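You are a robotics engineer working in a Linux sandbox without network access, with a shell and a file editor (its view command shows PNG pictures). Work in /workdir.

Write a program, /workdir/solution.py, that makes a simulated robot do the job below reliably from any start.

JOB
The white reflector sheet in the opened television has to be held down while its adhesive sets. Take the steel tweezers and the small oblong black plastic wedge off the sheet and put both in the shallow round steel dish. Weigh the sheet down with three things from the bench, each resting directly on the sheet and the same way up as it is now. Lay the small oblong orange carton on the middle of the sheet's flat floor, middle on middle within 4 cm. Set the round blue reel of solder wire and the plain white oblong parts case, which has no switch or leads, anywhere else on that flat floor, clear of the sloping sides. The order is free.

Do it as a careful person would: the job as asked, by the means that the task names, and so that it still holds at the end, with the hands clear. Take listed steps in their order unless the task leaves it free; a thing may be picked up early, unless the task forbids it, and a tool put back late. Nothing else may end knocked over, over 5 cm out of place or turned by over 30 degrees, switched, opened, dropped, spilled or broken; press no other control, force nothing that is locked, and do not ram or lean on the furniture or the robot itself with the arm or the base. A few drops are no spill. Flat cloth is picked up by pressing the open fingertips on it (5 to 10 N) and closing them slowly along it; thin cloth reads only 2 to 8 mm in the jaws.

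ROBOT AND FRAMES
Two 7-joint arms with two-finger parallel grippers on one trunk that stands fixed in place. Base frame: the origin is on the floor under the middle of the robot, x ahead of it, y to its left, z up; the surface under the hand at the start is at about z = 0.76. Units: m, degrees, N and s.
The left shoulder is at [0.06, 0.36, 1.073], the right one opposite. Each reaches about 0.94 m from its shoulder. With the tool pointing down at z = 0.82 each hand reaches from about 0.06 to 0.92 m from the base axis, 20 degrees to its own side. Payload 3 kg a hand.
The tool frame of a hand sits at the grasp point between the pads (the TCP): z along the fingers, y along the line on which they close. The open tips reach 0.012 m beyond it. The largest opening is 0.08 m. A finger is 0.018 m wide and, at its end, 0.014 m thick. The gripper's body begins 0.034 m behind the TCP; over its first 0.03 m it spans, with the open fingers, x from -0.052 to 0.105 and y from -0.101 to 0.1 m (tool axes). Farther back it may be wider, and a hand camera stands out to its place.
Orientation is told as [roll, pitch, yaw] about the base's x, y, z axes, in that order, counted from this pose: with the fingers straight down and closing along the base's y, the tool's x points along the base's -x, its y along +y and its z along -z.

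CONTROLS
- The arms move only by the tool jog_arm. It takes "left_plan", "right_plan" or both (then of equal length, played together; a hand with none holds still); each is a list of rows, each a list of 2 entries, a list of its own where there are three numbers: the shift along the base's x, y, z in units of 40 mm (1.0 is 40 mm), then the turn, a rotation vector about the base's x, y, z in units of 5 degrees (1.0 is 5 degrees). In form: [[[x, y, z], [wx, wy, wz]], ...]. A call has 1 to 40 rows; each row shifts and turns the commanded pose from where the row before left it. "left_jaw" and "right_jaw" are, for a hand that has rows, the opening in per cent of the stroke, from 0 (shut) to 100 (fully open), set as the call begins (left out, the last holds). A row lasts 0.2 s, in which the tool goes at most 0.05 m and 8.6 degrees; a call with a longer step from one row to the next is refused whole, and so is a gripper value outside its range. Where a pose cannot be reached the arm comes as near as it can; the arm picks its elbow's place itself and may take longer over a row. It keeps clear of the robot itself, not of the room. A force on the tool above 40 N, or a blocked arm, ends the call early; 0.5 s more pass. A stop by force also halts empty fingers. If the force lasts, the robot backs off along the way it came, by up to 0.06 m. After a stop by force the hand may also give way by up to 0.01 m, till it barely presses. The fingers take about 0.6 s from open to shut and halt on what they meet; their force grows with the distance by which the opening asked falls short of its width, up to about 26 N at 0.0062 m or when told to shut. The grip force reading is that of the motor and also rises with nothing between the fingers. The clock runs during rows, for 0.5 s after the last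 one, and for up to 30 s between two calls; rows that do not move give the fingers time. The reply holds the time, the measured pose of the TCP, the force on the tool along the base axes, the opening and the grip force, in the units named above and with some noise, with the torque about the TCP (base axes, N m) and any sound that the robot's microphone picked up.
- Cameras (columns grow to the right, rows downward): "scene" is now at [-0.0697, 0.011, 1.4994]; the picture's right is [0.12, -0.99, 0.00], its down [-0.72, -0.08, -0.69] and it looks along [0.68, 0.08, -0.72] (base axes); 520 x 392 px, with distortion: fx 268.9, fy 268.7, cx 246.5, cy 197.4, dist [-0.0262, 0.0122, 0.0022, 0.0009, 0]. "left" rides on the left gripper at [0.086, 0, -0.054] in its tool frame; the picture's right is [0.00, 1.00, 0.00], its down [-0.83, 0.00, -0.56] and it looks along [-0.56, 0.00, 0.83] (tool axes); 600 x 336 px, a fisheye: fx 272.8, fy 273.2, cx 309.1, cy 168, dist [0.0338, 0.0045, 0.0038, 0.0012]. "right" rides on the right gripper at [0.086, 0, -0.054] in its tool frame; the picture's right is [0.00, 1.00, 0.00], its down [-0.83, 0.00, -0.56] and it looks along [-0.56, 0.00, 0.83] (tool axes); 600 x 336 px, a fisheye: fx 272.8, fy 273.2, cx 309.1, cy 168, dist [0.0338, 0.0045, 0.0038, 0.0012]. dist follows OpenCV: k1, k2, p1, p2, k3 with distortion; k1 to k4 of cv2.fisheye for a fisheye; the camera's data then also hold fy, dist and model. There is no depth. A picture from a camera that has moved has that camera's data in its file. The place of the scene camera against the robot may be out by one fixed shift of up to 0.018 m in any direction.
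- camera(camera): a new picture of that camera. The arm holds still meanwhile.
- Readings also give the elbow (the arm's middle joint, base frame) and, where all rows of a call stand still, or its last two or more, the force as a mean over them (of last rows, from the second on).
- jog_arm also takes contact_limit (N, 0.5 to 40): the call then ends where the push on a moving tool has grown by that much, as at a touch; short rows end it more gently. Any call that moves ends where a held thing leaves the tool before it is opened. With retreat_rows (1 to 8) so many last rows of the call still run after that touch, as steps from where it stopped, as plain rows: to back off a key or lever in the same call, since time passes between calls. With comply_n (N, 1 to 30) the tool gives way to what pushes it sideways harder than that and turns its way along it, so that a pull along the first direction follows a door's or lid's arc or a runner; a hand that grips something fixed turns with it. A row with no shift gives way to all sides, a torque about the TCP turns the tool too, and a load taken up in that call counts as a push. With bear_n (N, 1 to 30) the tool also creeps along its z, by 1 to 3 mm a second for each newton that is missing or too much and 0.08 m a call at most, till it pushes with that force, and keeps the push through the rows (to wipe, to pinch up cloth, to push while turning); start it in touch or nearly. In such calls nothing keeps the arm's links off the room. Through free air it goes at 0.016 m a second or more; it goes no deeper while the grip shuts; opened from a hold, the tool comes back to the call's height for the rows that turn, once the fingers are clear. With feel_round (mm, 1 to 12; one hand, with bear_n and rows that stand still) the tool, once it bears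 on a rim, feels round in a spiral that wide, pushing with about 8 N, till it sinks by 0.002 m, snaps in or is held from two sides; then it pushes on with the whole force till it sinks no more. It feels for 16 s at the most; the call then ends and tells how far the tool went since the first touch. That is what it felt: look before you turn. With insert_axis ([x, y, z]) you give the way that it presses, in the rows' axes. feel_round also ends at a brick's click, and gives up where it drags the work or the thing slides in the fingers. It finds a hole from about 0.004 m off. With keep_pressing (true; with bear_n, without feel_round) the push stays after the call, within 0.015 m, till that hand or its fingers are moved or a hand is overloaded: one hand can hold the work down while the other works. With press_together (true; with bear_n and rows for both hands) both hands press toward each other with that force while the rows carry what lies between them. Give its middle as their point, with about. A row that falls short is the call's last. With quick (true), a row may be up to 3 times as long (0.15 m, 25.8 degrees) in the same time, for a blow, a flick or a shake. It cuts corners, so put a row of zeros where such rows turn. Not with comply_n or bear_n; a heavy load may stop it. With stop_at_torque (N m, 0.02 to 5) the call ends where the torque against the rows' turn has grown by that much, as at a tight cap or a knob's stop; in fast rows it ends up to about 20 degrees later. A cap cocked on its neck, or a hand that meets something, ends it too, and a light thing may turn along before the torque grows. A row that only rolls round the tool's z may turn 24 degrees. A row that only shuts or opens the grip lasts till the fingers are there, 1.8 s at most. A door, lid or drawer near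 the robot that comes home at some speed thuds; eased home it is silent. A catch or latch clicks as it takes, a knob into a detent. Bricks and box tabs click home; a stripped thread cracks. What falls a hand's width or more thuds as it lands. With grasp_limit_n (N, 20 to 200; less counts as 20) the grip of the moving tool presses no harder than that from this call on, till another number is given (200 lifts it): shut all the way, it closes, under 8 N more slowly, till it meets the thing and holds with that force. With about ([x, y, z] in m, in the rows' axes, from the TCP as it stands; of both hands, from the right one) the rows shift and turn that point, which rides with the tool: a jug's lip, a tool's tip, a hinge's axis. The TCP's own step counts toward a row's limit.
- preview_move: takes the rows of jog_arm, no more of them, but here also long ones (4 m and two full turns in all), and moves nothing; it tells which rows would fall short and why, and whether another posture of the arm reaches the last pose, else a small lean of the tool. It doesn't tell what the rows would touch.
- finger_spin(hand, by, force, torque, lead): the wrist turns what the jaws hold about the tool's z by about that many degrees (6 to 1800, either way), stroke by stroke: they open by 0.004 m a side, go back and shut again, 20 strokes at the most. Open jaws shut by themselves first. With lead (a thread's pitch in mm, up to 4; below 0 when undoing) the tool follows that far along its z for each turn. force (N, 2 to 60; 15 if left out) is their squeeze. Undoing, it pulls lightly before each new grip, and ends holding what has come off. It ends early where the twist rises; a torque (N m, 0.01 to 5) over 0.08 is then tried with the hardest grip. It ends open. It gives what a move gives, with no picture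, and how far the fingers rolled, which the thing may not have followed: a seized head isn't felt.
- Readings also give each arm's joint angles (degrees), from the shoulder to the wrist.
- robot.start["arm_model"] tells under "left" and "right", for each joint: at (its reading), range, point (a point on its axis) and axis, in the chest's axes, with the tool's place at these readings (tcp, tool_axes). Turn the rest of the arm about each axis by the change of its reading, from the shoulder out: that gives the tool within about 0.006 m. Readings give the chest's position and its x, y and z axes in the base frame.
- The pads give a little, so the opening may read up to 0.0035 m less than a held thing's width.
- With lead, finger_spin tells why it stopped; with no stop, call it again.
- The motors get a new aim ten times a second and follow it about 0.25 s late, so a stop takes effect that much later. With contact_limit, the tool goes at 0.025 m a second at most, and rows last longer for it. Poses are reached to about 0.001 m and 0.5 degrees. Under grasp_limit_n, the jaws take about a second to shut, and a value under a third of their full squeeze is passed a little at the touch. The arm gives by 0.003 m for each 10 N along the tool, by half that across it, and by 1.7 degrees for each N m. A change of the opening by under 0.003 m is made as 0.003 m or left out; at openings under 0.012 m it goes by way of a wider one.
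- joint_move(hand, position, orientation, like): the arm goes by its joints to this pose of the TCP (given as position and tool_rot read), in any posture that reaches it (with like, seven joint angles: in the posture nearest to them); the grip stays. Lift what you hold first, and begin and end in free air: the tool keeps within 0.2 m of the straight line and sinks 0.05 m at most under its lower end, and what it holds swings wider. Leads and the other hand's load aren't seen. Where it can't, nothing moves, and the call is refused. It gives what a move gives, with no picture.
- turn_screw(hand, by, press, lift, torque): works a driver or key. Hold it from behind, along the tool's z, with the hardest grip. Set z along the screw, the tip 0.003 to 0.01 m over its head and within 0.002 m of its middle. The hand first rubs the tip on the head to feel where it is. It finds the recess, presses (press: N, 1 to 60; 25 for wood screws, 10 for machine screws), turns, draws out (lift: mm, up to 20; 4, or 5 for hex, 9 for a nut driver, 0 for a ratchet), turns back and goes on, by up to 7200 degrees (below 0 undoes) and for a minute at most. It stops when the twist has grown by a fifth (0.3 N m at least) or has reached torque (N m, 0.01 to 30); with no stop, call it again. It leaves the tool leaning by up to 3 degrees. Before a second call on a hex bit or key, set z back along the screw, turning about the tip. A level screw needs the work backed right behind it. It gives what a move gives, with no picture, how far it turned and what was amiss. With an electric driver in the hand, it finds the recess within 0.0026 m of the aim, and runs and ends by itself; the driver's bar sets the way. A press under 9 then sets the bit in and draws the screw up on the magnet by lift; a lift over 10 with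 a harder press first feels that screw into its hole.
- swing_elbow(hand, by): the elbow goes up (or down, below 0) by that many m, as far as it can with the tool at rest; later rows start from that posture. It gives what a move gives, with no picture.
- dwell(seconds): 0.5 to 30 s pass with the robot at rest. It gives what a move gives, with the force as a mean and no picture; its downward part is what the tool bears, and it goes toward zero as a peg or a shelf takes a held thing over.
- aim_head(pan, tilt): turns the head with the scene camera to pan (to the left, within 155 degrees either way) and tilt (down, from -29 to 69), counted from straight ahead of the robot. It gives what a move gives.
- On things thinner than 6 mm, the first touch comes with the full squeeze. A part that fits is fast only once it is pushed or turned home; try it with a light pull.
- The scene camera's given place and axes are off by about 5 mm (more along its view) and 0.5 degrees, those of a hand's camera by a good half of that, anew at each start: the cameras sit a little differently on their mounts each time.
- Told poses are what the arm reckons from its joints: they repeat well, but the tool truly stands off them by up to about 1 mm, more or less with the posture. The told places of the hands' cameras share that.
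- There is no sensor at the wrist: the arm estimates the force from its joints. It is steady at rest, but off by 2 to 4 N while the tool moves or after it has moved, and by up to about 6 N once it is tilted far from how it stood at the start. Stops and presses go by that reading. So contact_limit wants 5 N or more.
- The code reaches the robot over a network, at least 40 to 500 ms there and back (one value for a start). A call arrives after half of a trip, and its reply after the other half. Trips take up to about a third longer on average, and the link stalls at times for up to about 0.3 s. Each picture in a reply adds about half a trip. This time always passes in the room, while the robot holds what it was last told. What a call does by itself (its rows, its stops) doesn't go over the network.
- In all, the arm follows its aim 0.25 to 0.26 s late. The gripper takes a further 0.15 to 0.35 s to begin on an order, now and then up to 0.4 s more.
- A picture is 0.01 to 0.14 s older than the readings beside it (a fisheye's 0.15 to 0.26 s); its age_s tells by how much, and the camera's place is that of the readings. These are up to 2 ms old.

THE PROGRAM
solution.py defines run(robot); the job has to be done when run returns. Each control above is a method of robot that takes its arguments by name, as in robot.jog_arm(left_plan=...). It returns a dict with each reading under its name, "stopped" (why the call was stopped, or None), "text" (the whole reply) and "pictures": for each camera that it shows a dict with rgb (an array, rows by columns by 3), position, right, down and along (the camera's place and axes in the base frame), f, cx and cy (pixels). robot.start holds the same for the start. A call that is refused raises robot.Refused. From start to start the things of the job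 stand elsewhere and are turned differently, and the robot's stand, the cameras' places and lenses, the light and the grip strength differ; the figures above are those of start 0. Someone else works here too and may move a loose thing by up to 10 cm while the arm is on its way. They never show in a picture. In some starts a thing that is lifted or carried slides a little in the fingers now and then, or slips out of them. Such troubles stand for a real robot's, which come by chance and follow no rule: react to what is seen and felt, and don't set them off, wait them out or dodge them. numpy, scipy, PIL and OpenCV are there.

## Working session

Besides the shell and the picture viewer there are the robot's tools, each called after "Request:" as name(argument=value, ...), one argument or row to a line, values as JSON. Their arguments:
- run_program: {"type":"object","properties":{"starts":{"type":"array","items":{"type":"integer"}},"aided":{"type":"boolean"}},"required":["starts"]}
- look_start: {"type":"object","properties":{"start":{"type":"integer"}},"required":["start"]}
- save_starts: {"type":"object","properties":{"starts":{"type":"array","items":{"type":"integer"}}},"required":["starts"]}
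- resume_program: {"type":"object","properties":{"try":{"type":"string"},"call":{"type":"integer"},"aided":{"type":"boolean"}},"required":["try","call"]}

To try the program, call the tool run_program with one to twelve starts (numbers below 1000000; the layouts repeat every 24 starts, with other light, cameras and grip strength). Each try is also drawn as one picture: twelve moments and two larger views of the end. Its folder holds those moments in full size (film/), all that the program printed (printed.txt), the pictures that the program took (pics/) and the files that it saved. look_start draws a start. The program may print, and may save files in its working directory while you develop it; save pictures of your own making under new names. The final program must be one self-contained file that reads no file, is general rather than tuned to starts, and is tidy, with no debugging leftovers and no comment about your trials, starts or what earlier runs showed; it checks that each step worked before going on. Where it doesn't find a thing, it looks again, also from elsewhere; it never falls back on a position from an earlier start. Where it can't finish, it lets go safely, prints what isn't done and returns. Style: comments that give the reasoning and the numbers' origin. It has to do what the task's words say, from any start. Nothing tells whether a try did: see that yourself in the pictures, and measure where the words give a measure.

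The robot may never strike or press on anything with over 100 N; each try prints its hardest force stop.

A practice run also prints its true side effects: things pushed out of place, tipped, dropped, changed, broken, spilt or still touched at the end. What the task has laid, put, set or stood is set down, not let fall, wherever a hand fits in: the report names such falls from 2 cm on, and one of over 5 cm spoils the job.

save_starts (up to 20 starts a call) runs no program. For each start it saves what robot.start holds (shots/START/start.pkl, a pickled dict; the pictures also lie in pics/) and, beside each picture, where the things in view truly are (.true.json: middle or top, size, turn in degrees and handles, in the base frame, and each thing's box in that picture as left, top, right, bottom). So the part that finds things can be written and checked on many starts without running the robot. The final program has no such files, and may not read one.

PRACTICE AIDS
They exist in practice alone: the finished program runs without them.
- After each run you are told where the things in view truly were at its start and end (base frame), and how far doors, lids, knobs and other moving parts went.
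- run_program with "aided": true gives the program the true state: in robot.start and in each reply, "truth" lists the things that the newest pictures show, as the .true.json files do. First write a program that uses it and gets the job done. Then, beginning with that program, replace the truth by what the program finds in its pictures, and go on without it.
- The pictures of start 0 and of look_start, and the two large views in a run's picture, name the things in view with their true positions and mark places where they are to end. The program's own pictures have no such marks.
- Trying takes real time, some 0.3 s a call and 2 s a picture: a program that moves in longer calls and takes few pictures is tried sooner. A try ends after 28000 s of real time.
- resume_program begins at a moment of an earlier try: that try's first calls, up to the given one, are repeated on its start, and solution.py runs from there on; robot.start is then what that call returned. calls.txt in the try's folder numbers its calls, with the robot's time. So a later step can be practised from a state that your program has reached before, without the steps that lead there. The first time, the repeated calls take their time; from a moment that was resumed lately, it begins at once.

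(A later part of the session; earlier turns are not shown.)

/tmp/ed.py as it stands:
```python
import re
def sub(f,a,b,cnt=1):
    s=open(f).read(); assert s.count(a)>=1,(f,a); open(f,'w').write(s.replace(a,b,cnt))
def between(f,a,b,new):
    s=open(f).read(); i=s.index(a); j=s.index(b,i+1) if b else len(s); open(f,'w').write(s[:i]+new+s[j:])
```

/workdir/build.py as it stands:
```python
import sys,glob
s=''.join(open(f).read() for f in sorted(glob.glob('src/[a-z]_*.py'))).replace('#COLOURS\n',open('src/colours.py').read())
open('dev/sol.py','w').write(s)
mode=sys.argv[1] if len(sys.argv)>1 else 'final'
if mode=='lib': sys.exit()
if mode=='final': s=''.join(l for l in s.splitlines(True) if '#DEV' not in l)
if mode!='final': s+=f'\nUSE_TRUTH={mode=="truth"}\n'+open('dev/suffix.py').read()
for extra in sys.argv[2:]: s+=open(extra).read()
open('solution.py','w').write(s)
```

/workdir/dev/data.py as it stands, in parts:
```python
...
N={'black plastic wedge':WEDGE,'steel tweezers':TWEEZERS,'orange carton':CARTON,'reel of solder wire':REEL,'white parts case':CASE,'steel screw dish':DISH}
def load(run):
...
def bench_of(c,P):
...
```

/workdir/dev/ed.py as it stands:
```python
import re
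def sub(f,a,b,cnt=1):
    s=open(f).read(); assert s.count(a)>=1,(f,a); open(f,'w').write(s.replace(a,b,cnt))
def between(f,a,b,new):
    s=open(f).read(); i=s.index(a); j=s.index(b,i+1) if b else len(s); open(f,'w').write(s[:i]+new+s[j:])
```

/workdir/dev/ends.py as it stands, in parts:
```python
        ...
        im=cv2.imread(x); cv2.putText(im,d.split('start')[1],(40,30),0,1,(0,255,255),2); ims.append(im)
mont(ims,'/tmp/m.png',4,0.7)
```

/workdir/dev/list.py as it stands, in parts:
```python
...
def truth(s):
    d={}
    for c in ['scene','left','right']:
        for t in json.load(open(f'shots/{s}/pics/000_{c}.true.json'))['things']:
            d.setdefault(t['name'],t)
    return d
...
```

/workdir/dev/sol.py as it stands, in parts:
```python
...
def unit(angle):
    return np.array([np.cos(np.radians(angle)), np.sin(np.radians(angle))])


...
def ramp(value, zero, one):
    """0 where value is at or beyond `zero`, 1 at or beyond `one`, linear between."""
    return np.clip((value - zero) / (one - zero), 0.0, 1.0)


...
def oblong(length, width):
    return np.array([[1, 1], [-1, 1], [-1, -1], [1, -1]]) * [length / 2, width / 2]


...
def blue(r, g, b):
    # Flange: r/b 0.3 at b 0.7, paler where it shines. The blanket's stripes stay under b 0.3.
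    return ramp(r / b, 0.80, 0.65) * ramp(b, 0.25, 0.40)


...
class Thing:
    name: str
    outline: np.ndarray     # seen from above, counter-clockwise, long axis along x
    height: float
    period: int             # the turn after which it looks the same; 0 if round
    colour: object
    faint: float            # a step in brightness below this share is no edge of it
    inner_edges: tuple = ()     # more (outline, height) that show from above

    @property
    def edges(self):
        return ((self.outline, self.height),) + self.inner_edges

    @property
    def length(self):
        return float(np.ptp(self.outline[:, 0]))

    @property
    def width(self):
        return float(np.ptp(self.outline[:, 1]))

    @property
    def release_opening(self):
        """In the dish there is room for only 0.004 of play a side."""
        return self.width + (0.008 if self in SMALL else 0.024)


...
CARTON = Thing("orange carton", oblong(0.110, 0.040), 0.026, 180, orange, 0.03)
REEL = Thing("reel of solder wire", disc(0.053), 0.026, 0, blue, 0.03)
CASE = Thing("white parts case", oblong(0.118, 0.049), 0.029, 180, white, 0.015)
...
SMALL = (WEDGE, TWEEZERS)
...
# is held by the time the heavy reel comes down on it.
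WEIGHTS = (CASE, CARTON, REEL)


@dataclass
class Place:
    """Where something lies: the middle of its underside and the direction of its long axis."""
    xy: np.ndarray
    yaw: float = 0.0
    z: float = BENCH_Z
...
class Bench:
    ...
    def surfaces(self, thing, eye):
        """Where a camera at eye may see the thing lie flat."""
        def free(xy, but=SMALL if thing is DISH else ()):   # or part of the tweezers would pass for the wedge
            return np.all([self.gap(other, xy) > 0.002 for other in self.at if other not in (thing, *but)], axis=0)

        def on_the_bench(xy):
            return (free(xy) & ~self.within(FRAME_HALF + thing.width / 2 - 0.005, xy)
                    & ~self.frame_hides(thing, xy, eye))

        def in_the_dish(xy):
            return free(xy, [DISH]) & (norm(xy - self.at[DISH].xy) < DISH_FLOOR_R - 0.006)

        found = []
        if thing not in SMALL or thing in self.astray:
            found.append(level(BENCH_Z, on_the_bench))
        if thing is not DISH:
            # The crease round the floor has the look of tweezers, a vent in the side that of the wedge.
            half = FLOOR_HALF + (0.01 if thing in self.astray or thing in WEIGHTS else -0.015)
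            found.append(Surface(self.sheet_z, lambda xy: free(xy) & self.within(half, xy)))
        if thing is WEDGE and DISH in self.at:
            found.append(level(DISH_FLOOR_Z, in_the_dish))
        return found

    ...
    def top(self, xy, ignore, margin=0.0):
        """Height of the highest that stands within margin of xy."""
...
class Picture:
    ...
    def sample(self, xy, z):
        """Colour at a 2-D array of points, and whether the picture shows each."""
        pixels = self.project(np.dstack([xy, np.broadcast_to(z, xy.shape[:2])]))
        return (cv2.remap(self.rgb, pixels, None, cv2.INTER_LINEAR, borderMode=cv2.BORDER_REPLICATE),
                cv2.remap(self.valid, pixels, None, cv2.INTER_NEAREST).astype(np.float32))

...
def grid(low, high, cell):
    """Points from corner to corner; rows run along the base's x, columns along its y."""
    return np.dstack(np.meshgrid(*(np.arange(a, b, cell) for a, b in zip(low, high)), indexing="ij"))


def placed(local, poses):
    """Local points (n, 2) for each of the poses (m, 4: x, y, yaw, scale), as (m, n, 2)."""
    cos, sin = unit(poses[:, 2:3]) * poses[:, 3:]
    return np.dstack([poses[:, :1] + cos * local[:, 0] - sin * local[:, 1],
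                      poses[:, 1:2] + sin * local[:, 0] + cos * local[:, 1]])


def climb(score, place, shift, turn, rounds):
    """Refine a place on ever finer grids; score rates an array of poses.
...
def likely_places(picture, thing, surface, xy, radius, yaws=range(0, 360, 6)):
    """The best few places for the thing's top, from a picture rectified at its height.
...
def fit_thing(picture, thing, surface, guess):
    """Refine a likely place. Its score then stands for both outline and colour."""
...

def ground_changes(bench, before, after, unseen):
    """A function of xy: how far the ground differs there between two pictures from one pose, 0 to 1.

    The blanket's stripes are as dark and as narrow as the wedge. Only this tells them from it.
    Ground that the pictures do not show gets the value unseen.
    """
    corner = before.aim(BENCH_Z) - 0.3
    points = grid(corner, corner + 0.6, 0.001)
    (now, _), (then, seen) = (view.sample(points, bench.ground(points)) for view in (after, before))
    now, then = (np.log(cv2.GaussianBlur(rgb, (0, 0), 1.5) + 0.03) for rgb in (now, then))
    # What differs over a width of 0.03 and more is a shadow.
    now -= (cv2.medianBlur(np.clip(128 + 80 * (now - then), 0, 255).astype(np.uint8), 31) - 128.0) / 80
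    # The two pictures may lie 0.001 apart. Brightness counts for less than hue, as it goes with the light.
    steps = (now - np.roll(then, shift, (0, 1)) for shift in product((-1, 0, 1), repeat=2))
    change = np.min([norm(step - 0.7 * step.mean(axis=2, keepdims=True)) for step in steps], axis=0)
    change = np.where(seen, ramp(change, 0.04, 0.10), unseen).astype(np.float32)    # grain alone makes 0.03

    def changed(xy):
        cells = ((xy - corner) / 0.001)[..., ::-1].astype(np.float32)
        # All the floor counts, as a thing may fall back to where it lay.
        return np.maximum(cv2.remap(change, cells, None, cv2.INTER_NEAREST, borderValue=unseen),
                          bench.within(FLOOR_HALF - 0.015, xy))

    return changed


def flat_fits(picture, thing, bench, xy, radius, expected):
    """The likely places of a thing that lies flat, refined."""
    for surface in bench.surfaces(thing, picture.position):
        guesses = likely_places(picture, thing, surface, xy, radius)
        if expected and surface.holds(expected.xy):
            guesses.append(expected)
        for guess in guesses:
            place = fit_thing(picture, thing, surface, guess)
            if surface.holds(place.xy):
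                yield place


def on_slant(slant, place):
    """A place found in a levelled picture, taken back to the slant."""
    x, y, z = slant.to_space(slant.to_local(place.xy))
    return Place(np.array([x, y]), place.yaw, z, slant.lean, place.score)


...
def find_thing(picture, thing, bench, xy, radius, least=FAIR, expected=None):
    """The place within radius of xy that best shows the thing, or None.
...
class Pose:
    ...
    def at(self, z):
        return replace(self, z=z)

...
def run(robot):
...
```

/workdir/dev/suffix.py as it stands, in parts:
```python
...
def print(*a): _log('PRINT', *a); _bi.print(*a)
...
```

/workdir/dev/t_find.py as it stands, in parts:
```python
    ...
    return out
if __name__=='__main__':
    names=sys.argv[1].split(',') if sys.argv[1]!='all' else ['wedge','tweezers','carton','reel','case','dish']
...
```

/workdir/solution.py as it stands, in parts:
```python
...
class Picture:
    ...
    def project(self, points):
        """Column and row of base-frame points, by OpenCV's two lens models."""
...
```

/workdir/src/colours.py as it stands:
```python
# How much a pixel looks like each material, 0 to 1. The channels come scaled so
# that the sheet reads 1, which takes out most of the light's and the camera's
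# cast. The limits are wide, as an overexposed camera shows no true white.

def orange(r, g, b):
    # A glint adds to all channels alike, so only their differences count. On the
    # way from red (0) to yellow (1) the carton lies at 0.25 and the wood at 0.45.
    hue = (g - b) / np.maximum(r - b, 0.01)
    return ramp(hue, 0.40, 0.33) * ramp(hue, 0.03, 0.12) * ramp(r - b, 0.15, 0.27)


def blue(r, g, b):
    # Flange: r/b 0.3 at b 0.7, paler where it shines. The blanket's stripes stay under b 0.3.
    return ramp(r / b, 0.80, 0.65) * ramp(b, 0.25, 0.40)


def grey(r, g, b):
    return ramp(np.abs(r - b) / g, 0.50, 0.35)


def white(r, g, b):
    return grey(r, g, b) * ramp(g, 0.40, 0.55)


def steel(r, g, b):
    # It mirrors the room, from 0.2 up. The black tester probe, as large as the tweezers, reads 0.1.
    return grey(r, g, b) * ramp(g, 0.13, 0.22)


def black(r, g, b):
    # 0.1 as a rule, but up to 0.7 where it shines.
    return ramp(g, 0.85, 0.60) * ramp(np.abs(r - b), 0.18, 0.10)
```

Request:
run_program(
  starts=[54,56,58,60,62,65],
  aided=true,
)

```text
start 54: the program ran to its end; ended at 239 s after 100 calls; force stops 0; side effects: solder reel was dropped, not set down; orange carton was dropped, not set down; white parts case was dropped, not set down; orange carton was let fall 6 cm into its place; white parts case was let fall 6 cm into its place; reel of solder wire was let fall 5 cm into its place; picture: runs/026_start54/film.png
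truly, at the start (base frame, m): steel tweezers middle [0.389, 0.192, 0.773], turned -4.0 degrees; steel screw dish middle [0.448, -0.177, 0.774], turned 38.0 degrees; black plastic wedge middle [0.398, 0.08, 0.777], turned -90.0 degrees; orange carton middle [0.74, -0.01, 0.775], turned 131.0 degrees; backlight pan of the television top [0.395, 0.3, 0.773], turned -90.0 degrees; white parts case middle [0.273, -0.252, 0.777], turned 160.0 degrees; reel of solder wire middle [0.412, -0.301, 0.773], turned -83.0 degrees; heart pattern blanket middle [0.585, 0.193, 0.761], its own corners [[0.21, 0.683, 0.761], [0.21, -0.265, 0.761], [0.96, -0.265, 0.761], [0.96, 0.532, 0.761]], 100% lying open; black lead of the LED tester middle [0.591, 0.279, 0.764]; red lead of the LED tester middle [0.581, 0.294, 0.764]; sprung leg of the steel tweezers middle [0.388, 0.192, 0.776], turned to 3.4 degrees (shut 0.0, open 4.0); white reflector sheet middle [0.401, 0.299, 0.782], its own corners [[0.201, 0.648, 0.809], [0.201, -0.048, 0.809], [0.602, -0.048, 0.808], [0.602, 0.648, 0.808]], 100% lying open; opened television middle [0.4, 0.298, 0.788], turned -90.0 degrees; red probe of the LED tester middle [0.55, -0.173, 0.766], turned -98.0 degrees; black probe of the LED tester middle [0.58, -0.173, 0.766], turned -98.0 degrees; black stand foot of the television middle [0.664, 0.429, 0.768], turned -164.0 degrees
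truly, at the end (base frame, m): steel screw dish middle [0.448, -0.177, 0.774], turned 38.0 degrees; black plastic wedge middle [0.398, 0.08, 0.776], turned -91.0 degrees; orange carton middle [0.669, 0.099, 0.782], turned 96.0 degrees; backlight pan of the television top [0.395, 0.3, 0.773], turned -90.0 degrees; white parts case middle [0.322, 0.011, 0.795], turned -171.0 degrees; reel of solder wire middle [0.414, 0.041, 0.785], turned -63.0 degrees; red lead of the multimeter middle [0.389, 0.689, 0.758]; black lead of the multimeter middle [0.349, 0.688, 0.746]; white diffuser plate middle [0.585, -0.595, 0.761], turned 0.0 degrees; LED strip tester middle [0.682, 0.633, 0.78], turned -92.0 degrees; range dial of the multimeter middle [0.691, 0.83, 0.809], turned to -0.0 degrees (shut -180.0, open 180.0); black stand foot of the television middle [0.664, 0.429, 0.768], turned -164.0 degrees; white reflector sheet middle [0.401, 0.299, 0.782], its own corners [[0.201, 0.648, 0.809], [0.202, -0.048, 0.808], [0.602, -0.048, 0.808], [0.602, 0.648, 0.808]], 100% lying open; opened television middle [0.4, 0.298, 0.788], turned -90.0 degrees
truly, parts that move: sprung leg of the steel tweezers turns from 0 (shut) to 4 (open) degrees: 3.4 at the start, 3.4 to 3.4 on the way, 3.4 at the end; red rocker switch of the LED tester turns from -12 (shut) to 12 (open) degrees: -12 at the start, -12 to -12 on the way, -12 at the end; range dial of the multimeter turns from -180 (shut) to 180 (open) degrees: -0 at the start, -0 to -0 on the way, -0 at the end; top drawer of the chest slides from 0 (shut) to 380 (open) mm: 0 at the start, 0 to 0 on the way, 0 at the end; second drawer of the chest slides from 0 (shut) to 380 (open) mm: 0 at the start, 0 to 0 on the way, 0 at the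 end
Not done, or not seen in its place: black wedge, steel tweezers, white parts case, orange carton, reel of solder wire.

start 56: the program ran to its end; ended at 238 s after 108 calls; force stops 0; side effects: solder reel tipped; solder reel was dropped, not set down; orange carton was dropped, not set down; orange carton was let fall 8 cm into its place; white parts case was let fall 3 cm into its place; reel of solder wire was let fall 6 cm into its place; picture: runs/026_start56/film.png
truly, at the start (base frame, m): steel tweezers middle [0.389, 0.242, 0.773], turned -4.0 degrees; steel screw dish middle [0.45, -0.1, 0.774], turned -90.0 degrees; black plastic wedge middle [0.398, 0.13, 0.777], turned -90.0 degrees; orange carton middle [0.772, 0.295, 0.775], turned 162.0 degrees; backlight pan of the television top [0.395, 0.35, 0.773], turned -90.0 degrees; white parts case middle [0.338, -0.092, 0.777], turned 101.0 degrees; reel of solder wire middle [0.399, -0.283, 0.773], turned 135.0 degrees; red probe of the LED tester middle [0.55, -0.123, 0.766], turned -98.0 degrees; white reflector sheet middle [0.401, 0.349, 0.782], its own corners [[0.201, 0.698, 0.809], [0.201, 0.002, 0.809], [0.602, 0.002, 0.808], [0.602, 0.698, 0.808]], 100% lying open; black probe of the LED tester middle [0.58, -0.123, 0.766], turned -98.0 degrees; opened television middle [0.4, 0.348, 0.788], turned -90.0 degrees; sprung leg of the steel tweezers middle [0.388, 0.242, 0.776], turned to 3.4 degrees (shut 0.0, open 4.0); red lead of the LED tester middle [0.581, 0.344, 0.764]; black lead of the LED tester middle [0.591, 0.329, 0.764]; heart pattern blanket middle [0.585, 0.243, 0.761], its own corners [[0.21, 0.733, 0.761], [0.21, -0.215, 0.761], [0.96, -0.215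, 0.761], [0.96, 0.582, 0.761]], 100% lying open; black stand foot of the television middle [0.664, 0.479, 0.768], turned -164.0 degrees
truly, at the end (base frame, m): steel screw dish middle [0.449, -0.1, 0.774], turned -89.0 degrees; black plastic wedge middle [0.399, 0.13, 0.777], turned -90.0 degrees; orange carton middle [0.668, 0.327, 0.775], turned 101.0 degrees; backlight pan of the television top [0.395, 0.35, 0.773], turned -90.0 degrees; white parts case middle [0.349, -0.059, 0.804], turned 102.0 degrees; reel of solder wire middle [0.406, -0.035, 0.789], turned -179.0 degrees; red lead of the multimeter middle [0.389, 0.739, 0.758]; white diffuser plate middle [0.585, -0.545, 0.761], turned 0.0 degrees; black lead of the multimeter middle [0.349, 0.738, 0.746]; white reflector sheet middle [0.402, 0.349, 0.782], its own corners [[0.202, 0.698, 0.808], [0.202, 0.002, 0.808], [0.603, 0.002, 0.809], [0.603, 0.698, 0.809]], 100% lying open; opened television middle [0.4, 0.348, 0.788], turned -90.0 degrees; LED strip tester middle [0.682, 0.683, 0.78], turned -92.0 degrees; black stand foot of the television middle [0.664, 0.479, 0.768], turned -164.0 degrees; red lead of the LED tester middle [0.581, 0.344, 0.764]
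truly, parts that move: sprung leg of the steel tweezers turns from 0 (shut) to 4 (open) degrees: 3.4 at the start, 3.4 to 3.4 on the way, 3.4 at the end; red rocker switch of the LED tester turns from -12 (shut) to 12 (open) degrees: -12 at the start, -12 to -12 on the way, -12 at the end; top drawer of the chest slides from 0 (shut) to 380 (open) mm: 0 at the start, 0 to 0 on the way, 0 at the end
Not done, or not seen in its place: black wedge, steel tweezers, white parts case, orange carton, reel of solder wire.

start 58: the program ran to its end; ended at 200 s after 100 calls; force stops 0; side effects: solder reel tipped; solder reel was dropped, not set down; orange carton was dropped, not set down; white parts case was dropped, not set down; orange carton doesn't lie flat; orange carton was let fall 6 cm into its place; picture: runs/026_start58/film.png
truly, at the start (base frame, m): steel tweezers middle [0.389, 0.242, 0.773], turned -4.0 degrees; steel screw dish middle [0.452, -0.173, 0.774], turned -97.0 degrees; black plastic wedge middle [0.398, 0.131, 0.777], turned -81.0 degrees; orange carton middle [0.764, 0.333, 0.775], turned -9.0 degrees; backlight pan of the television top [0.395, 0.35, 0.773], turned -90.0 degrees; white parts case middle [0.251, -0.154, 0.777], turned 142.0 degrees; reel of solder wire middle [0.312, -0.255, 0.773], turned 85.0 degrees; white reflector sheet middle [0.401, 0.349, 0.782], its own corners [[0.201, 0.698, 0.809], [0.201, 0.002, 0.809], [0.602, 0.002, 0.808], [0.602, 0.698, 0.808]], 100% lying open; opened television middle [0.4, 0.348, 0.788], turned -90.0 degrees; sprung leg of the steel tweezers middle [0.388, 0.242, 0.776], turned to 3.4 degrees (shut 0.0, open 4.0); black probe of the LED tester middle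 [0.58, -0.122, 0.766], turned -98.0 degrees; red probe of the LED tester middle [0.55, -0.122, 0.766], turned -98.0 degrees; heart pattern blanket middle [0.585, 0.243, 0.761], its own corners [[0.21, 0.733, 0.761], [0.21, -0.215, 0.761], [0.96, -0.215, 0.761], [0.96, 0.582, 0.761]], 100% lying open; red lead of the LED tester middle [0.581, 0.344, 0.764]; black lead of the LED tester middle [0.591, 0.329, 0.764]; black stand foot of the television middle [0.664, 0.479, 0.768], turned -164.0 degrees
truly, at the end (base frame, m): steel screw dish middle [0.452, -0.173, 0.774], turned -97.0 degrees; black plastic wedge middle [0.398, 0.13, 0.777], turned -81.0 degrees; orange carton middle [0.505, 0.334, 0.789], turned -83.0 degrees; backlight pan of the television top [0.395, 0.35, 0.773], turned -90.0 degrees; white parts case middle [0.261, -0.07, 0.777], turned 166.0 degrees; reel of solder wire middle [0.358, -0.035, 0.789], turned -1.0 degrees; red lead of the multimeter middle [0.389, 0.739, 0.758]; black lead of the multimeter middle [0.349, 0.738, 0.746]; white diffuser plate middle [0.585, -0.545, 0.761], turned 0.0 degrees; white reflector sheet middle [0.401, 0.349, 0.782], its own corners [[0.2, 0.698, 0.809], [0.2, 0.002, 0.809], [0.601, 0.002, 0.808], [0.601, 0.698, 0.808]], 100% lying open; opened television middle [0.4, 0.349, 0.788], turned -90.0 degrees; LED strip tester middle [0.682, 0.683, 0.78], turned -92.0 degrees; black stand foot of the television middle [0.664, 0.479, 0.768], turned -164.0 degrees; red lead of the LED tester middle [0.581, 0.344, 0.764]
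truly, parts that move: sprung leg of the steel tweezers turns from 0 (shut) to 4 (open) degrees: 3.4 at the start, 3.4 to 3.4 on the way, 3.4 at the end; red rocker switch of the LED tester turns from -12 (shut) to 12 (open) degrees: -12 at the start, -12 to -12 on the way, -12 at the end; top drawer of the chest slides from 0 (shut) to 380 (open) mm: 0 at the start, 0 to 0 on the way, 0 at the end
Not done, or not seen in its place: black wedge, steel tweezers, white parts case, orange carton, reel of solder wire.

start 60: the program ran to its end; ended at 251 s after 101 calls; force stops 0; side effects: orange carton was dropped, not set down; orange carton was let fall 6 cm into its place; reel of solder wire was let fall 3 cm into its place; picture: runs/026_start60/film.png
truly, at the start (base frame, m): steel tweezers middle [0.389, 0.192, 0.773], turned -4.0 degrees; steel screw dish middle [0.429, -0.219, 0.774], turned -44.0 degrees; black plastic wedge middle [0.398, 0.08, 0.777], turned -91.0 degrees; orange carton middle [0.665, -0.025, 0.775], turned -108.0 degrees; backlight pan of the television top [0.395, 0.3, 0.773], turned -90.0 degrees; white parts case middle [0.27, -0.22, 0.777], turned -124.0 degrees; reel of solder wire middle [0.329, -0.337, 0.773], turned -93.0 degrees; black lead of the LED tester middle [0.591, 0.279, 0.764]; heart pattern blanket middle [0.585, 0.193, 0.761], its own corners [[0.21, 0.683, 0.761], [0.21, -0.265, 0.761], [0.96, -0.265, 0.761], [0.96, 0.532, 0.761]], 100% lying open; red lead of the LED tester middle [0.581, 0.294, 0.764]; white reflector sheet middle [0.401, 0.299, 0.782], its own corners [[0.201, 0.648, 0.809], [0.201, -0.048, 0.809], [0.602, -0.048, 0.808], [0.602, 0.648, 0.808]], 100% lying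 open; opened television middle [0.4, 0.298, 0.788], turned -90.0 degrees; black probe of the LED tester middle [0.58, -0.173, 0.766], turned -98.0 degrees; sprung leg of the steel tweezers middle [0.388, 0.192, 0.776], turned to 3.4 degrees (shut 0.0, open 4.0); red probe of the LED tester middle [0.55, -0.173, 0.766], turned -98.0 degrees; black stand foot of the television middle [0.664, 0.429, 0.768], turned -164.0 degrees
truly, at the end (base frame, m): steel screw dish middle [0.429, -0.219, 0.774], turned -44.0 degrees; black plastic wedge middle [0.399, 0.08, 0.776], turned -91.0 degrees; orange carton middle [0.644, 0.029, 0.782], turned -100.0 degrees; backlight pan of the television top [0.395, 0.3, 0.773], turned -90.0 degrees; white parts case middle [0.301, -0.133, 0.777], turned -111.0 degrees; reel of solder wire middle [0.351, 0.034, 0.785], turned -62.0 degrees; red lead of the multimeter middle [0.389, 0.689, 0.758]; black lead of the multimeter middle [0.349, 0.688, 0.746]; white diffuser plate middle [0.585, -0.595, 0.761], turned 0.0 degrees; LED strip tester middle [0.682, 0.633, 0.78], turned -92.0 degrees; black stand foot of the television middle [0.664, 0.429, 0.768], turned -164.0 degrees; range dial of the multimeter middle [0.691, 0.83, 0.809], turned to -0.0 degrees (shut -180.0, open 180.0); white reflector sheet middle [0.402, 0.299, 0.782], its own corners [[0.202, 0.648, 0.808], [0.202, -0.048, 0.808], [0.602, -0.048, 0.809], [0.603, 0.648, 0.809]], 100% lying open; opened television middle [0.4, 0.299, 0.788], turned -90.0 degrees
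truly, parts that move: sprung leg of the steel tweezers turns from 0 (shut) to 4 (open) degrees: 3.4 at the start, 3.4 to 3.4 on the way, 3.4 at the end; red rocker switch of the LED tester turns from -12 (shut) to 12 (open) degrees: -12 at the start, -12 to -12 on the way, -12 at the end; range dial of the multimeter turns from -180 (shut) to 180 (open) degrees: -0 at the start, -0 to -0 on the way, -0 at the end; top drawer of the chest slides from 0 (shut) to 380 (open) mm: 0 at the start, 0 to 0 on the way, 0 at the end
Not done, or not seen in its place: black wedge, steel tweezers, white parts case, orange carton, reel of solder wire.

start 62: the program ran to its end; ended at 244 s after 100 calls; force stops 0; side effects: solder reel tipped; screw dish was pushed out of place; orange carton was dropped, not set down; orange carton was let fall 7 cm into its place; white parts case was let fall 5 cm into its place; reel of solder wire was let fall 4 cm into its place; picture: runs/026_start62/film.png
truly, at the start (base frame, m): steel tweezers middle [0.389, 0.192, 0.773], turned -4.0 degrees; steel screw dish middle [0.419, -0.147, 0.774], turned 114.0 degrees; black plastic wedge middle [0.398, 0.08, 0.777], turned -91.0 degrees; orange carton middle [0.724, 0.169, 0.775], turned -35.0 degrees; backlight pan of the television top [0.395, 0.3, 0.773], turned -90.0 degrees; white parts case middle [0.243, -0.23, 0.777], turned 107.0 degrees; reel of solder wire middle [0.439, -0.33, 0.773], turned -71.0 degrees; heart pattern blanket middle [0.585, 0.193, 0.761], its own corners [[0.21, 0.683, 0.761], [0.21, -0.265, 0.761], [0.96, -0.265, 0.761], [0.96, 0.532, 0.761]], 100% lying open; black lead of the LED tester middle [0.591, 0.279, 0.764];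 red lead of the LED tester middle [0.581, 0.294, 0.764]; white reflector sheet middle [0.401, 0.299, 0.782], its own corners [[0.201, 0.648, 0.809], [0.201, -0.048, 0.809], [0.602, -0.048, 0.808], [0.602, 0.648, 0.808]], 100% lying open; opened television middle [0.4, 0.298, 0.788], turned -90.0 degrees; sprung leg of the steel tweezers middle [0.388, 0.192, 0.776], turned to 3.4 degrees (shut 0.0, open 4.0); black probe of the LED tester middle [0.58, -0.173, 0.766], turned -98.0 degrees; red probe of the LED tester middle [0.55, -0.173, 0.766], turned -98.0 degrees; black stand foot of the television middle [0.664, 0.429, 0.768], turned -164.0 degrees
truly, at the end (base frame, m): steel tweezers middle [0.39, 0.192, 0.773], turned -4.0 degrees; steel screw dish middle [0.419, -0.138, 0.793], turned 118.0 degrees; black plastic wedge middle [0.399, 0.08, 0.777], turned -91.0 degrees; orange carton middle [0.674, 0.215, 0.782], turned -83.0 degrees; backlight pan of the television top [0.395, 0.3, 0.773], turned -90.0 degrees; white parts case middle [0.279, -0.107, 0.805], turned 100.0 degrees; reel of solder wire middle [0.419, -0.08, 0.795], turned -6.0 degrees; red lead of the multimeter middle [0.389, 0.689, 0.758]; black lead of the multimeter middle [0.349, 0.688, 0.746]; white diffuser plate middle [0.585, -0.595, 0.761], turned 0.0 degrees; LED strip tester middle [0.682, 0.633, 0.78], turned -92.0 degrees; range dial of the multimeter middle [0.691, 0.83, 0.809], turned to -0.0 degrees (shut -180.0, open 180.0); black stand foot of the television middle [0.664, 0.429, 0.768], turned -164.0 degrees; white reflector sheet middle [0.402, 0.299, 0.782], its own corners [[0.202, 0.648, 0.808], [0.202, -0.048, 0.808], [0.603, -0.048, 0.809], [0.603, 0.648, 0.809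]], 100% lying open; opened television middle [0.4, 0.299, 0.788], turned -90.0 degrees
truly, parts that move: sprung leg of the steel tweezers turns from 0 (shut) to 4 (open) degrees: 3.4 at the start, 3.4 to 3.4 on the way, 3.4 at the end; red rocker switch of the LED tester turns from -12 (shut) to 12 (open) degrees: -12 at the start, -12 to -12 on the way, -12 at the end; range dial of the multimeter turns from -180 (shut) to 180 (open) degrees: -0 at the start, -0 to -0 on the way, -0 at the end; top drawer of the chest slides from 0 (shut) to 380 (open) mm: 0 at the start, 0 to 0 on the way, 0 at the end
Not done, or not seen in its place: black wedge, steel tweezers, white parts case, orange carton, reel of solder wire.

start 65: the program ran to its end; ended at 236 s after 112 calls; force stops 0; side effects: solder reel tipped; solder reel was dropped, not set down; orange carton was dropped, not set down; white parts case was dropped, not set down; orange carton doesn't lie flat; orange carton was let fall 6 cm into its place; picture: runs/026_start65/film.png
truly, at the start (base frame, m): steel tweezers middle [0.439, 0.142, 0.773], turned -4.0 degrees; steel screw dish middle [0.471, -0.23, 0.774], turned -153.0 degrees; black plastic wedge middle [0.448, 0.03, 0.777], turned -91.0 degrees; orange carton middle [0.782, 0.052, 0.775], turned -18.0 degrees; backlight pan of the television top [0.445, 0.25, 0.773], turned -90.0 degrees; white parts case middle [0.321, -0.184, 0.777], turned -27.0 degrees; reel of solder wire middle [0.52, -0.388, 0.773], turned 82.0 degrees; black probe of the LED tester middle [0.63, -0.222, 0.766], turned -98.0 degrees; red probe of the LED tester middle [0.6, -0.222, 0.766], turned -98.0 degrees; sprung leg of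 the steel tweezers middle [0.438, 0.142, 0.776], turned to 3.4 degrees (shut 0.0, open 4.0); heart pattern blanket middle [0.635, 0.143, 0.761], its own corners [[0.26, 0.633, 0.761], [0.26, -0.315, 0.761], [1.01, -0.315, 0.761], [1.01, 0.482, 0.761]], 100% lying open; white reflector sheet middle [0.451, 0.249, 0.782], its own corners [[0.251, 0.598, 0.809], [0.251, -0.098, 0.809], [0.652, -0.098, 0.808], [0.652, 0.598, 0.808]], 100% lying open; opened television middle [0.45, 0.249, 0.788], turned -90.0 degrees; black lead of the LED tester middle [0.641, 0.229, 0.764]; red lead of the LED tester middle [0.631, 0.244, 0.764]
truly, at the end (base frame, m): steel tweezers middle [0.439, 0.142, 0.773], turned -4.0 degrees; steel screw dish middle [0.471, -0.23, 0.774], turned -153.0 degrees; black plastic wedge middle [0.448, 0.03, 0.777], turned -90.0 degrees; orange carton middle [0.56, 0.111, 0.788], turned -90.0 degrees; backlight pan of the television top [0.445, 0.25, 0.773], turned -90.0 degrees; white parts case middle [0.325, -0.165, 0.777], turned -3.0 degrees; reel of solder wire middle [0.483, -0.138, 0.788], turned 178.0 degrees; red probe of the multimeter middle [0.422, 0.654, 0.764], turned 0.0 degrees; red lead of the multimeter middle [0.439, 0.639, 0.758]; black lead of the multimeter middle [0.399, 0.638, 0.746]; white diffuser plate middle [0.635, -0.645, 0.761], turned 0.0 degrees; LED strip tester middle [0.732, 0.583, 0.78], turned -92.0 degrees; range dial of the multimeter middle [0.741, 0.78, 0.809], turned to -0.0 degrees (shut -180.0, open 180.0); red rocker switch of the LED tester middle [0.753, 0.547, 0.779], turned to -12.0 degrees (shut -12.0, open 12.0)
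truly, parts that move: sprung leg of the steel tweezers turns from 0 (shut) to 4 (open) degrees: 3.4 at the start, 3.4 to 3.4 on the way, 3.4 at the end; range dial of the multimeter turns from -180 (shut) to 180 (open) degrees: -0 at the start, -0 to -0 on the way, -0 at the end; red rocker switch of the LED tester turns from -12 (shut) to 12 (open) degrees: -12 at the start, -12 to -12 on the way, -12 at the end; top drawer of the chest slides from 0 (shut) to 380 (open) mm: 0 at the start, 0 to 0 on the way, 0 at the end; second drawer of the chest slides from 0 (shut) to 380 (open) mm: 0 at the start, 0 to 0 on the way, 0 at the end
Not done, or not seen in its place: black wedge, steel tweezers, white parts case, orange carton, reel of solder wire.
```

```bash
cd /workdir && cp solution_v1.py solution.py && for s in 54 56 58 60 62 65; do echo == $s; grep -E "DROPPED|SETTLED|TROUBLE" runs/026_start$s/log.txt | cut -c8-150 | sed 's/of solder wire//; s/white parts//; s/orange//' | paste - - ; done
cat > dev/v3.py <<'E'
from data import *
ims=[]
for a in sys.argv[1:]:
    s,name=a.split(':'); P,C=load(f'runs/026_start{s}')
    for c in [c for c in C if name in c['thing']][-3:]:
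        q=P[c['pic']]; t=q.truth[c['thing']]; u,v=q.project(np.array(t['centre'])).round().astype(int)
        im=cv2.copyMakeBorder(np.ascontiguousarray(q.data['rgb'][...,::-1]),100,100,100,100,0); u=np.clip(u,0,599); v=np.clip(v,0,335)
        im=cv2.resize(im[v+20:v+180,u+20:u+180],(260,260),interpolation=cv2.INTER_CUBIC); cv2.putText(im,f"{s} {c['pic']} t{t['tilt']}",(3,14),0,.45,(0,255,255),1); ims.append(im)
while len(ims)%6: ims.append(ims[0]*0)
cv2.imwrite('/tmp/m.png',np.vstack([np.hstack(ims[i:i+6]) for i in range(0,len(ims),6)]))
E
python3 dev/v3.py 56:reel 58:reel 62:reel 65:reel 54:carton 60:carton 62:carton 56:carton
```

```text
== 54
DROPPED  case 0.003 [ 0.307 -0.06 ] -38	SETTLED  case False [0.327, 0.009, 0.794] -177.0 tilt 19 inside 0.073
DROPPED  carton -0.014 [0.62  0.095] 117	SETTLED  carton False [0.669, 0.099, 0.782] 96.0 tilt 90 inside -0.063
DROPPED reel  0.007 [ 0.405 -0.057] -143	SETTLED reel  False [0.414, 0.041, 0.785] -63.0 tilt 0 inside 0.106
== 56
DROPPED  case -0.014 [ 0.343 -0.029] -80	SETTLED  case False [0.349, -0.059, 0.804] 102.0 tilt 29 inside -0.044
DROPPED  carton -0.014 [0.623 0.318] -47	SETTLED  carton False [0.668, 0.327, 0.775] 101.0 tilt 0 inside -0.058
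DROPPED reel  -0.013 [ 0.418 -0.026] -142	SETTLED reel  False [0.406, -0.035, 0.789] -179.0 tilt 90 inside -0.02
== 58
DROPPED  case -0.014 [ 0.279 -0.024] -48	SETTLED  case False [0.261, -0.07, 0.777] 166.0 tilt 0 inside -0.059
DROPPED  carton -0.001 [0.609 0.341] -43	SETTLED  carton False [0.505, 0.334, 0.789] -83.0 tilt 9 inside 0.102
DROPPED reel  -0.005 [ 0.336 -0.014] -111	SETTLED reel  False [0.358, -0.035, 0.789] -1.0 tilt 90 inside -0.024
== 60
DROPPED  case -0.004 [ 0.295 -0.068] -116	SETTLED  case False [0.301, -0.114, 0.803] -113.0 tilt 27 inside -0.05
DROPPED  carton -0.006 [0.617 0.036] 76	SETTLED  carton False [0.644, 0.029, 0.782] -100.0 tilt 90 inside -0.033
DROPPED reel  0.004 [ 0.349 -0.059] -150	SETTLED reel  False [0.351, 0.034, 0.785] -62.0 tilt 1 inside 0.098
== 62
DROPPED  case -0.016 [ 0.275 -0.078] -76	SETTLED  case False [0.279, -0.106, 0.805] 100.0 tilt 30 inside -0.043
DROPPED  carton -0.018 [0.626 0.207] -51	SETTLED  carton False [0.674, 0.215, 0.782] -83.0 tilt 90 inside -0.065
DROPPED reel  -0.019 [ 0.424 -0.081] -164	SETTLED reel  False [0.419, -0.08, 0.795] -6.0 tilt 76 inside -0.017
== 65
DROPPED  case -0.017 [ 0.33  -0.138] -32	SETTLED  case False [0.325, -0.165, 0.777] -3.0 tilt 0 inside -0.042
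DROPPED  carton 0.004 [0.653 0.124] -46	SETTLED  carton False [0.56, 0.111, 0.788] -90.0 tilt 9 inside 0.098
DROPPED reel  -0.012 [ 0.494 -0.135] 91	SETTLED reel  False [0.483, -0.138, 0.788] 178.0 tilt 89 inside -0.014
```

View /tmp/m.png

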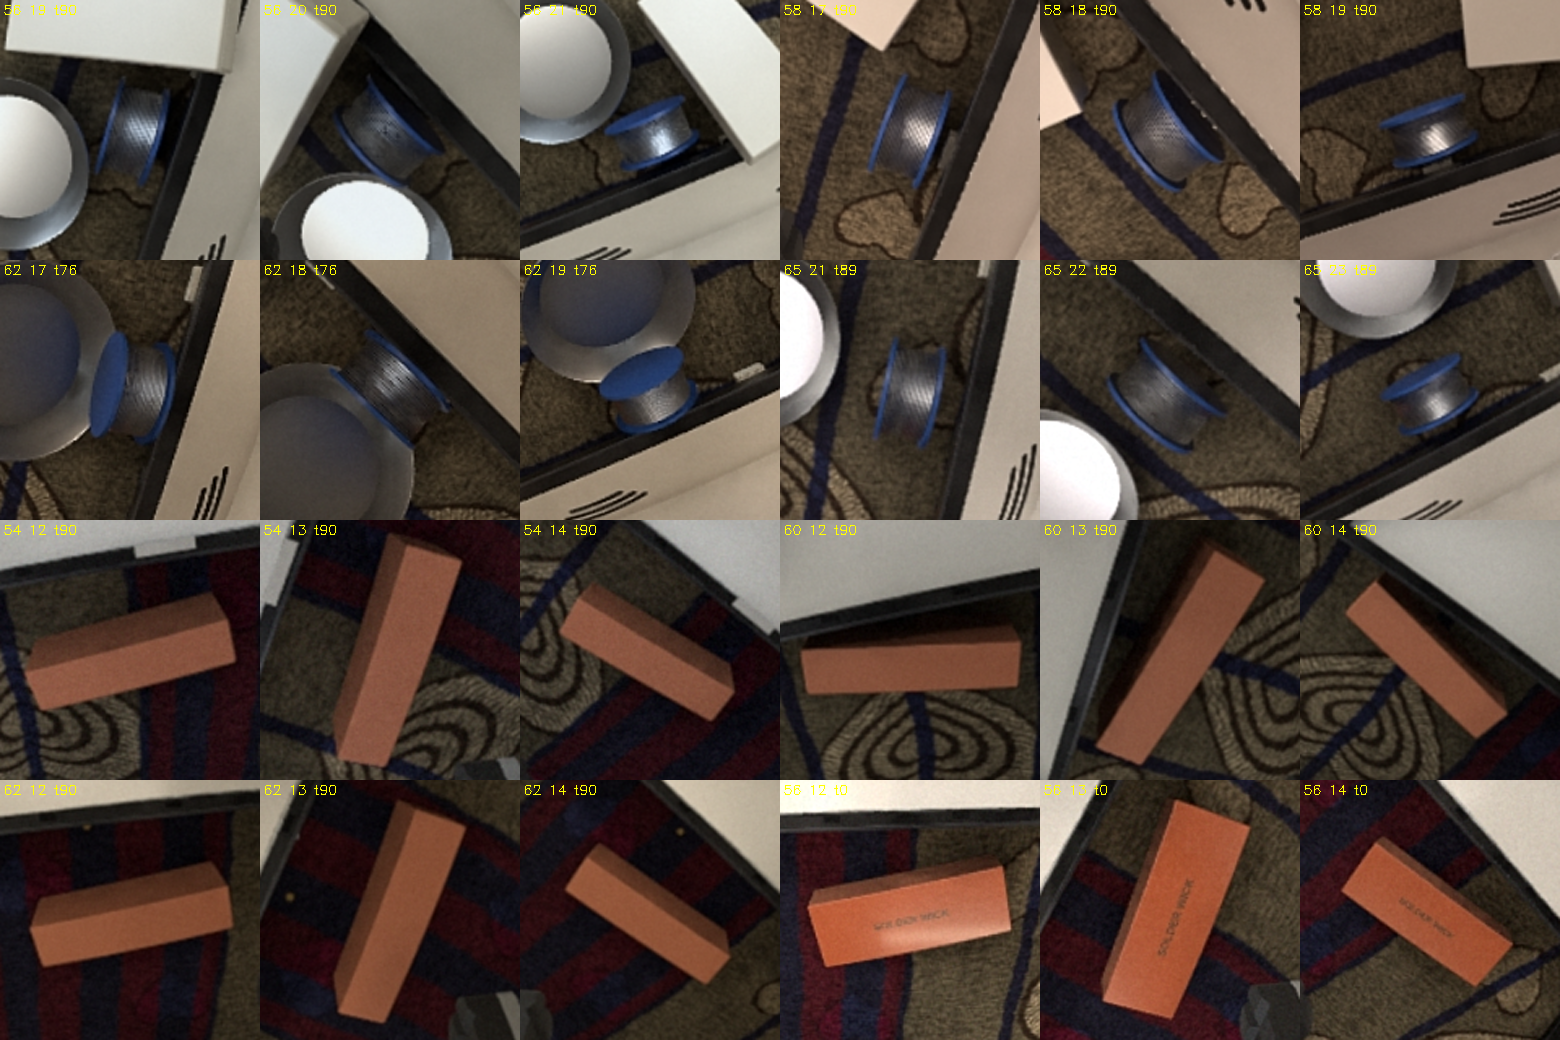

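```bash
cd /workdir && cat > /tmp/e1.py <<'E'
import sys; sys.path.insert(0,'dev')
from ed import *
A,B,C,D,J=['src/'+n+'.py' for n in ('a_model','b_vision','c_arm','d_plan','e_job')]
sub(A,'''WEIGHTS = (CASE, CARTON, REEL)
''','''WEIGHTS = (CASE, CARTON, REEL)
# A weight that has fallen on its side is handled as a thing of that shape. The
# reel is then taken across its flanges' rims, as one face may lie against a wall.
TOPPLED = {thing: replace(thing, name=f"toppled {thing.name}", height=thing.width, period=180, outline=outline)
           for thing, outline in ((CASE, oblong(CASE.length, CASE.height)),
                                  (CARTON, oblong(CARTON.length, CARTON.height)),
                                  (REEL, oblong(REEL.height, REEL.width)))}
''')
sub(A,"counter-clockwise, long axis along x","counter-clockwise; the jaws close along its y")
sub(A,"FRAME_HALF + thing.width / 2 - 0.005, xy)","FRAME_HALF + min(thing.length, thing.width) / 2 - 0.005, xy)")
sub(A,"thing in self.astray or thing in WEIGHTS else","thing in self.astray or thing not in SMALL else")
sub(B,'''def ground_changes(''','''def fit_toppled_reel(picture, surface, xy, radius):
    """The reel on its side has no flat top. It shows as two blue arcs with the grey winding between them."""
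    flange, winding = REEL.width / 2, 0.022     # radii
    apart = REEL.height / 2 - 0.0015            # from its middle to that of a flange

    def blueness(points, height):
        rgb, seen = picture.sample(points, surface.z(points) + height)
        return blue(*np.moveaxis(rgb, 2, 0)) * seen

    def arc(poses, along, size, angles):
        across, up = size * unit(np.asarray(angles))
        return blueness(placed(np.insert(across[:, None], 0, along, axis=1), poses), flange + up).mean(axis=1)

    def scores(poses):
        rims = np.prod([arc(poses, side * apart, flange - 0.0005, range(10, 171, 10)) for side in (-1, 1)], axis=0)
        between = arc(poses, 0.0, winding, range(50, 131, 10))
        # An upright reel has such arcs too, but its face then reaches far beyond them.
        beyond = np.max([arc(poses, side * 0.019, flange, range(0, 360, 15)) for side in (-1, 1)], axis=0)
        return np.sqrt(rims) * (1 - between) * ramp(beyond, 0.7, 0.45)

    points = grid(xy - radius, xy + radius, 0.002)
    amount = cv2.GaussianBlur(blueness(points, 1.5 * flange), (0, 0), 10) * surface.holds(points)
    middle = points[np.unravel_index(amount.argmax(), amount.shape)]
    poses = np.array([[*spot, yaw, 1] for spot, yaw in product(
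        grid(middle - 0.02, middle + 0.021, 0.002).reshape(-1, 2), range(0, 180, 6))])
    start = poses[scores(poses).argmax()]
    place = climb(scores, Place(start[:2], start[2]), 0.0008, 3.0, 3)
    return replace(place, z=float(surface.z(place.xy)))


def ground_changes(''')
between(B,'''        guesses = likely_places(picture, thing, surface, xy, radius)
        if expected''','''def on_slant''','''        if thing is TOPPLED[REEL]:
            fits = [fit_toppled_reel(picture, surface, xy, radius)]
        else:
            guesses = likely_places(picture, thing, surface, xy, radius)
            if expected and surface.holds(expected.xy):
                guesses.append(expected)
            fits = [fit_thing(picture, thing, surface, guess) for guess in guesses]
        yield from (place for place in fits if surface.holds(place.xy))


''')
E
python3 /tmp/e1.py && python3 build.py lib && cat > dev/t_top.py <<'E'
from data import *
import time
from multiprocessing import Pool
def one(run):
    P,C=load(run); out=[]
    for c in C:
        th=N[c['thing']] if c['thing'] in N else None
        if th not in WEIGHTS or c['radius']>.3: continue
        q=P[c['pic']]; t=q.truth.get(c['thing'])
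        if not t or (c['radius']<.19 and t['tilt']<5 and c['pic']%2): continue
        try: b=bench_of(dict(c,bare=()),P)
        except Exception as e: continue
        b.at.pop(th,None); t0=time.time(); p=find_thing(q,TOPPLED[th],b,c['xy'],.13,0.01); dt=time.time()-t0
        up=c['got'][2] if c['got'] else 0
        out.append((run[5:].replace('start',''),c['pic'],th.name.split()[0],c['radius'],t['tilt'],round(up,2),p and round(p.score,2) or 0,p and ((p.xy-t['centre'][:2])*1000).round().tolist(),p and round(p.yaw),t['yaw'],round(dt,1)))
    return out
if __name__=='__main__':
    with Pool(8) as pool: R=sum(pool.map(one,sys.argv[1:],1),[])
    pickle.dump(R,open('/tmp/top.pkl','wb')); seen={}
    for r in R:
        if 60<r[4]<120:
            seen[r[0],r[2]]=seen.get((r[0],r[2]),0)+1
            if seen[r[0],r[2]]<=4: print(*r)
    for n in ('reel','orange','white'):
        U=sorted([r for r in R if r[2]==n and not 60<r[4]<120],key=lambda r:-r[6]); print('NOT TOPPLED',n,len(U))
        for r in U[:5]: print('  ',*r)
E
nproc; time python3 dev/t_top.py runs/026_start* runs/019_start* runs/017_start6[467] runs/018_start*
```

```text
2
026_54 12 orange 0.2 90 0.43 0.88 [0.0, -1.0] 96 96.0 1.3
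026_54 13 orange 0.2 90 0.46 0.87 [-0.0, -1.0] 96 96.0 1.5
026_54 14 orange 0.2 90 0.54 0.87 [1.0, -0.0] 97 96.0 1.3
026_56 19 reel 0.2 90 0 0.58 [-10.0, -0.0] 92 -179.0 1.3
026_56 20 reel 0.2 90 0 0.53 [-2.0, -1.0] 89 -179.0 1.2
026_56 21 reel 0.2 90 0 0.78 [0.0, 1.0] 91 -179.0 1.2
026_58 17 reel 0.2 90 0 0.92 [-1.0, -1.0] 90 -1.0 1.3
026_58 18 reel 0.2 90 0 0.8 [-1.0, -1.0] 88 -1.0 1.1
026_58 19 reel 0.2 90 0 0.58 [-2.0, -1.0] 90 -1.0 1.3
026_60 12 orange 0.2 90 0 0.86 [1.0, -0.0] 80 -100.0 1.2
026_60 13 orange 0.2 90 0.45 0.89 [-0.0, -1.0] 80 -100.0 1.4
026_60 14 orange 0.2 90 0.48 0.88 [1.0, 1.0] 80 -100.0 1.6
026_62 12 orange 0.2 90 0 0.88 [1.0, 0.0] 97 -83.0 2.1
026_62 13 orange 0.2 90 0.52 0.89 [1.0, -1.0] 97 -83.0 1.3
026_62 14 orange 0.2 90 0.61 0.88 [1.0, 1.0] 97 -83.0 1.3
026_62 17 reel 0.2 76 0 0 None None -6.0 1.3
026_62 18 reel 0.2 76 0 0.4 [9.0, 3.0] 90 -6.0 1.2
026_62 19 reel 0.2 76 0 0.64 [1.0, 1.0] 94 -6.0 1.4
026_65 21 reel 0.2 89 0 0.94 [1.0, -1.0] 89 178.0 1.4
026_65 22 reel 0.2 89 0 0.72 [-2.0, -2.0] 87 178.0 1.2
026_65 23 reel 0.2 89 0 0.89 [1.0, 2.0] 89 178.0 1.1
019_48 39 reel 0.2 90 0 0.74 [-1.0, -1.0] 86 -3.0 1.1
019_48 40 reel 0.2 90 0 0.65 [-0.0, -1.0] 87 -3.0 1.1
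019_48 41 reel 0.2 90 0 0.73 [-4.0, -1.0] 85 -3.0 1.1
019_48 42 reel 0.2 90 0 0.64 [-4.0, -2.0] 81 -3.0 1.4
017_66 37 reel 0.2 90 0 0.97 [1.0, -1.0] 21 111.0 0.3
017_66 38 reel 0.2 90 0 0.78 [-3.0, 7.0] 24 111.0 0.4
017_66 39 reel 0.2 90 0 0.91 [1.0, -0.0] 21 111.0 0.9
017_66 40 reel 0.2 90 0 0.79 [-1.0, -1.0] 21 111.0 1.0
017_67 39 reel 0.2 90 0 0.96 [1.0, -0.0] 14 104.0 0.6
017_67 40 reel 0.2 90 0 0.87 [-1.0, -1.0] 15 104.0 0.6
017_67 41 reel 0.2 90 0 0.88 [1.0, -1.0] 13 104.0 0.6
017_67 42 reel 0.2 90 0 0.82 [1.0, 1.0] 15 104.0 0.9
NOT TOPPLED reel 46
   026_54 17 reel 0.2 0 0.51 0.42 [-3.0, 1.0] 4 -63.0 1.1
   026_60 17 reel 0.2 1 0.52 0.37 [8.0, 2.0] 87 -62.0 1.2
   017_64 35 reel 0.13 172 0.76 0.3 [-26.0, 21.0] 31 21.0 1.4
   026_54 16 reel 0.13 0 0.82 0.29 [29.0, 20.0] 138 -83.0 1.2
   026_60 16 reel 0.13 0 0.83 0.29 [24.0, -22.0] 32 -93.0 1.2
NOT TOPPLED orange 68
   026_56 12 orange 0.2 0 0.82 0.46 [-2.0, 5.0] 100 101.0 1.6
   026_62 10 orange 0.13 0 0.82 0.42 [-8.0, 11.0] 145 -35.0 1.3
   018_69 20 orange 0.13 0 0.88 0.42 [5.0, -0.0] 67 67.0 0.8
   019_50 29 orange 0.2 0 0.72 0.41 [-14.0, 11.0] 162 161.0 1.3
   019_51 36 orange 0.2 0 0.81 0.41 [-17.0, 13.0] 52 -128.0 1.6
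NOT TOPPLED white 61
   026_65 11 white 0.2 0 0.95 0.5 [-8.0, -6.0] 177 -3.0 4.6
   026_65 12 white 0.2 0 0.94 0.5 [-7.0, 14.0] 177 -3.0 4.5
   026_65 13 white 0.2 0 0.96 0.5 [-3.0, 8.0] 177 -3.0 4.3
   026_60 9 white 0.2 27 0.93 0.45 [-6.0, 4.0] 68 -113.0 3.4
   019_50 23 white 0.2 0 0.86 0.45 [-3.0, 13.0] 23 -156.0 4.5
real	0m57.956s
user	1m43.759s
sys	0m10.832s
```

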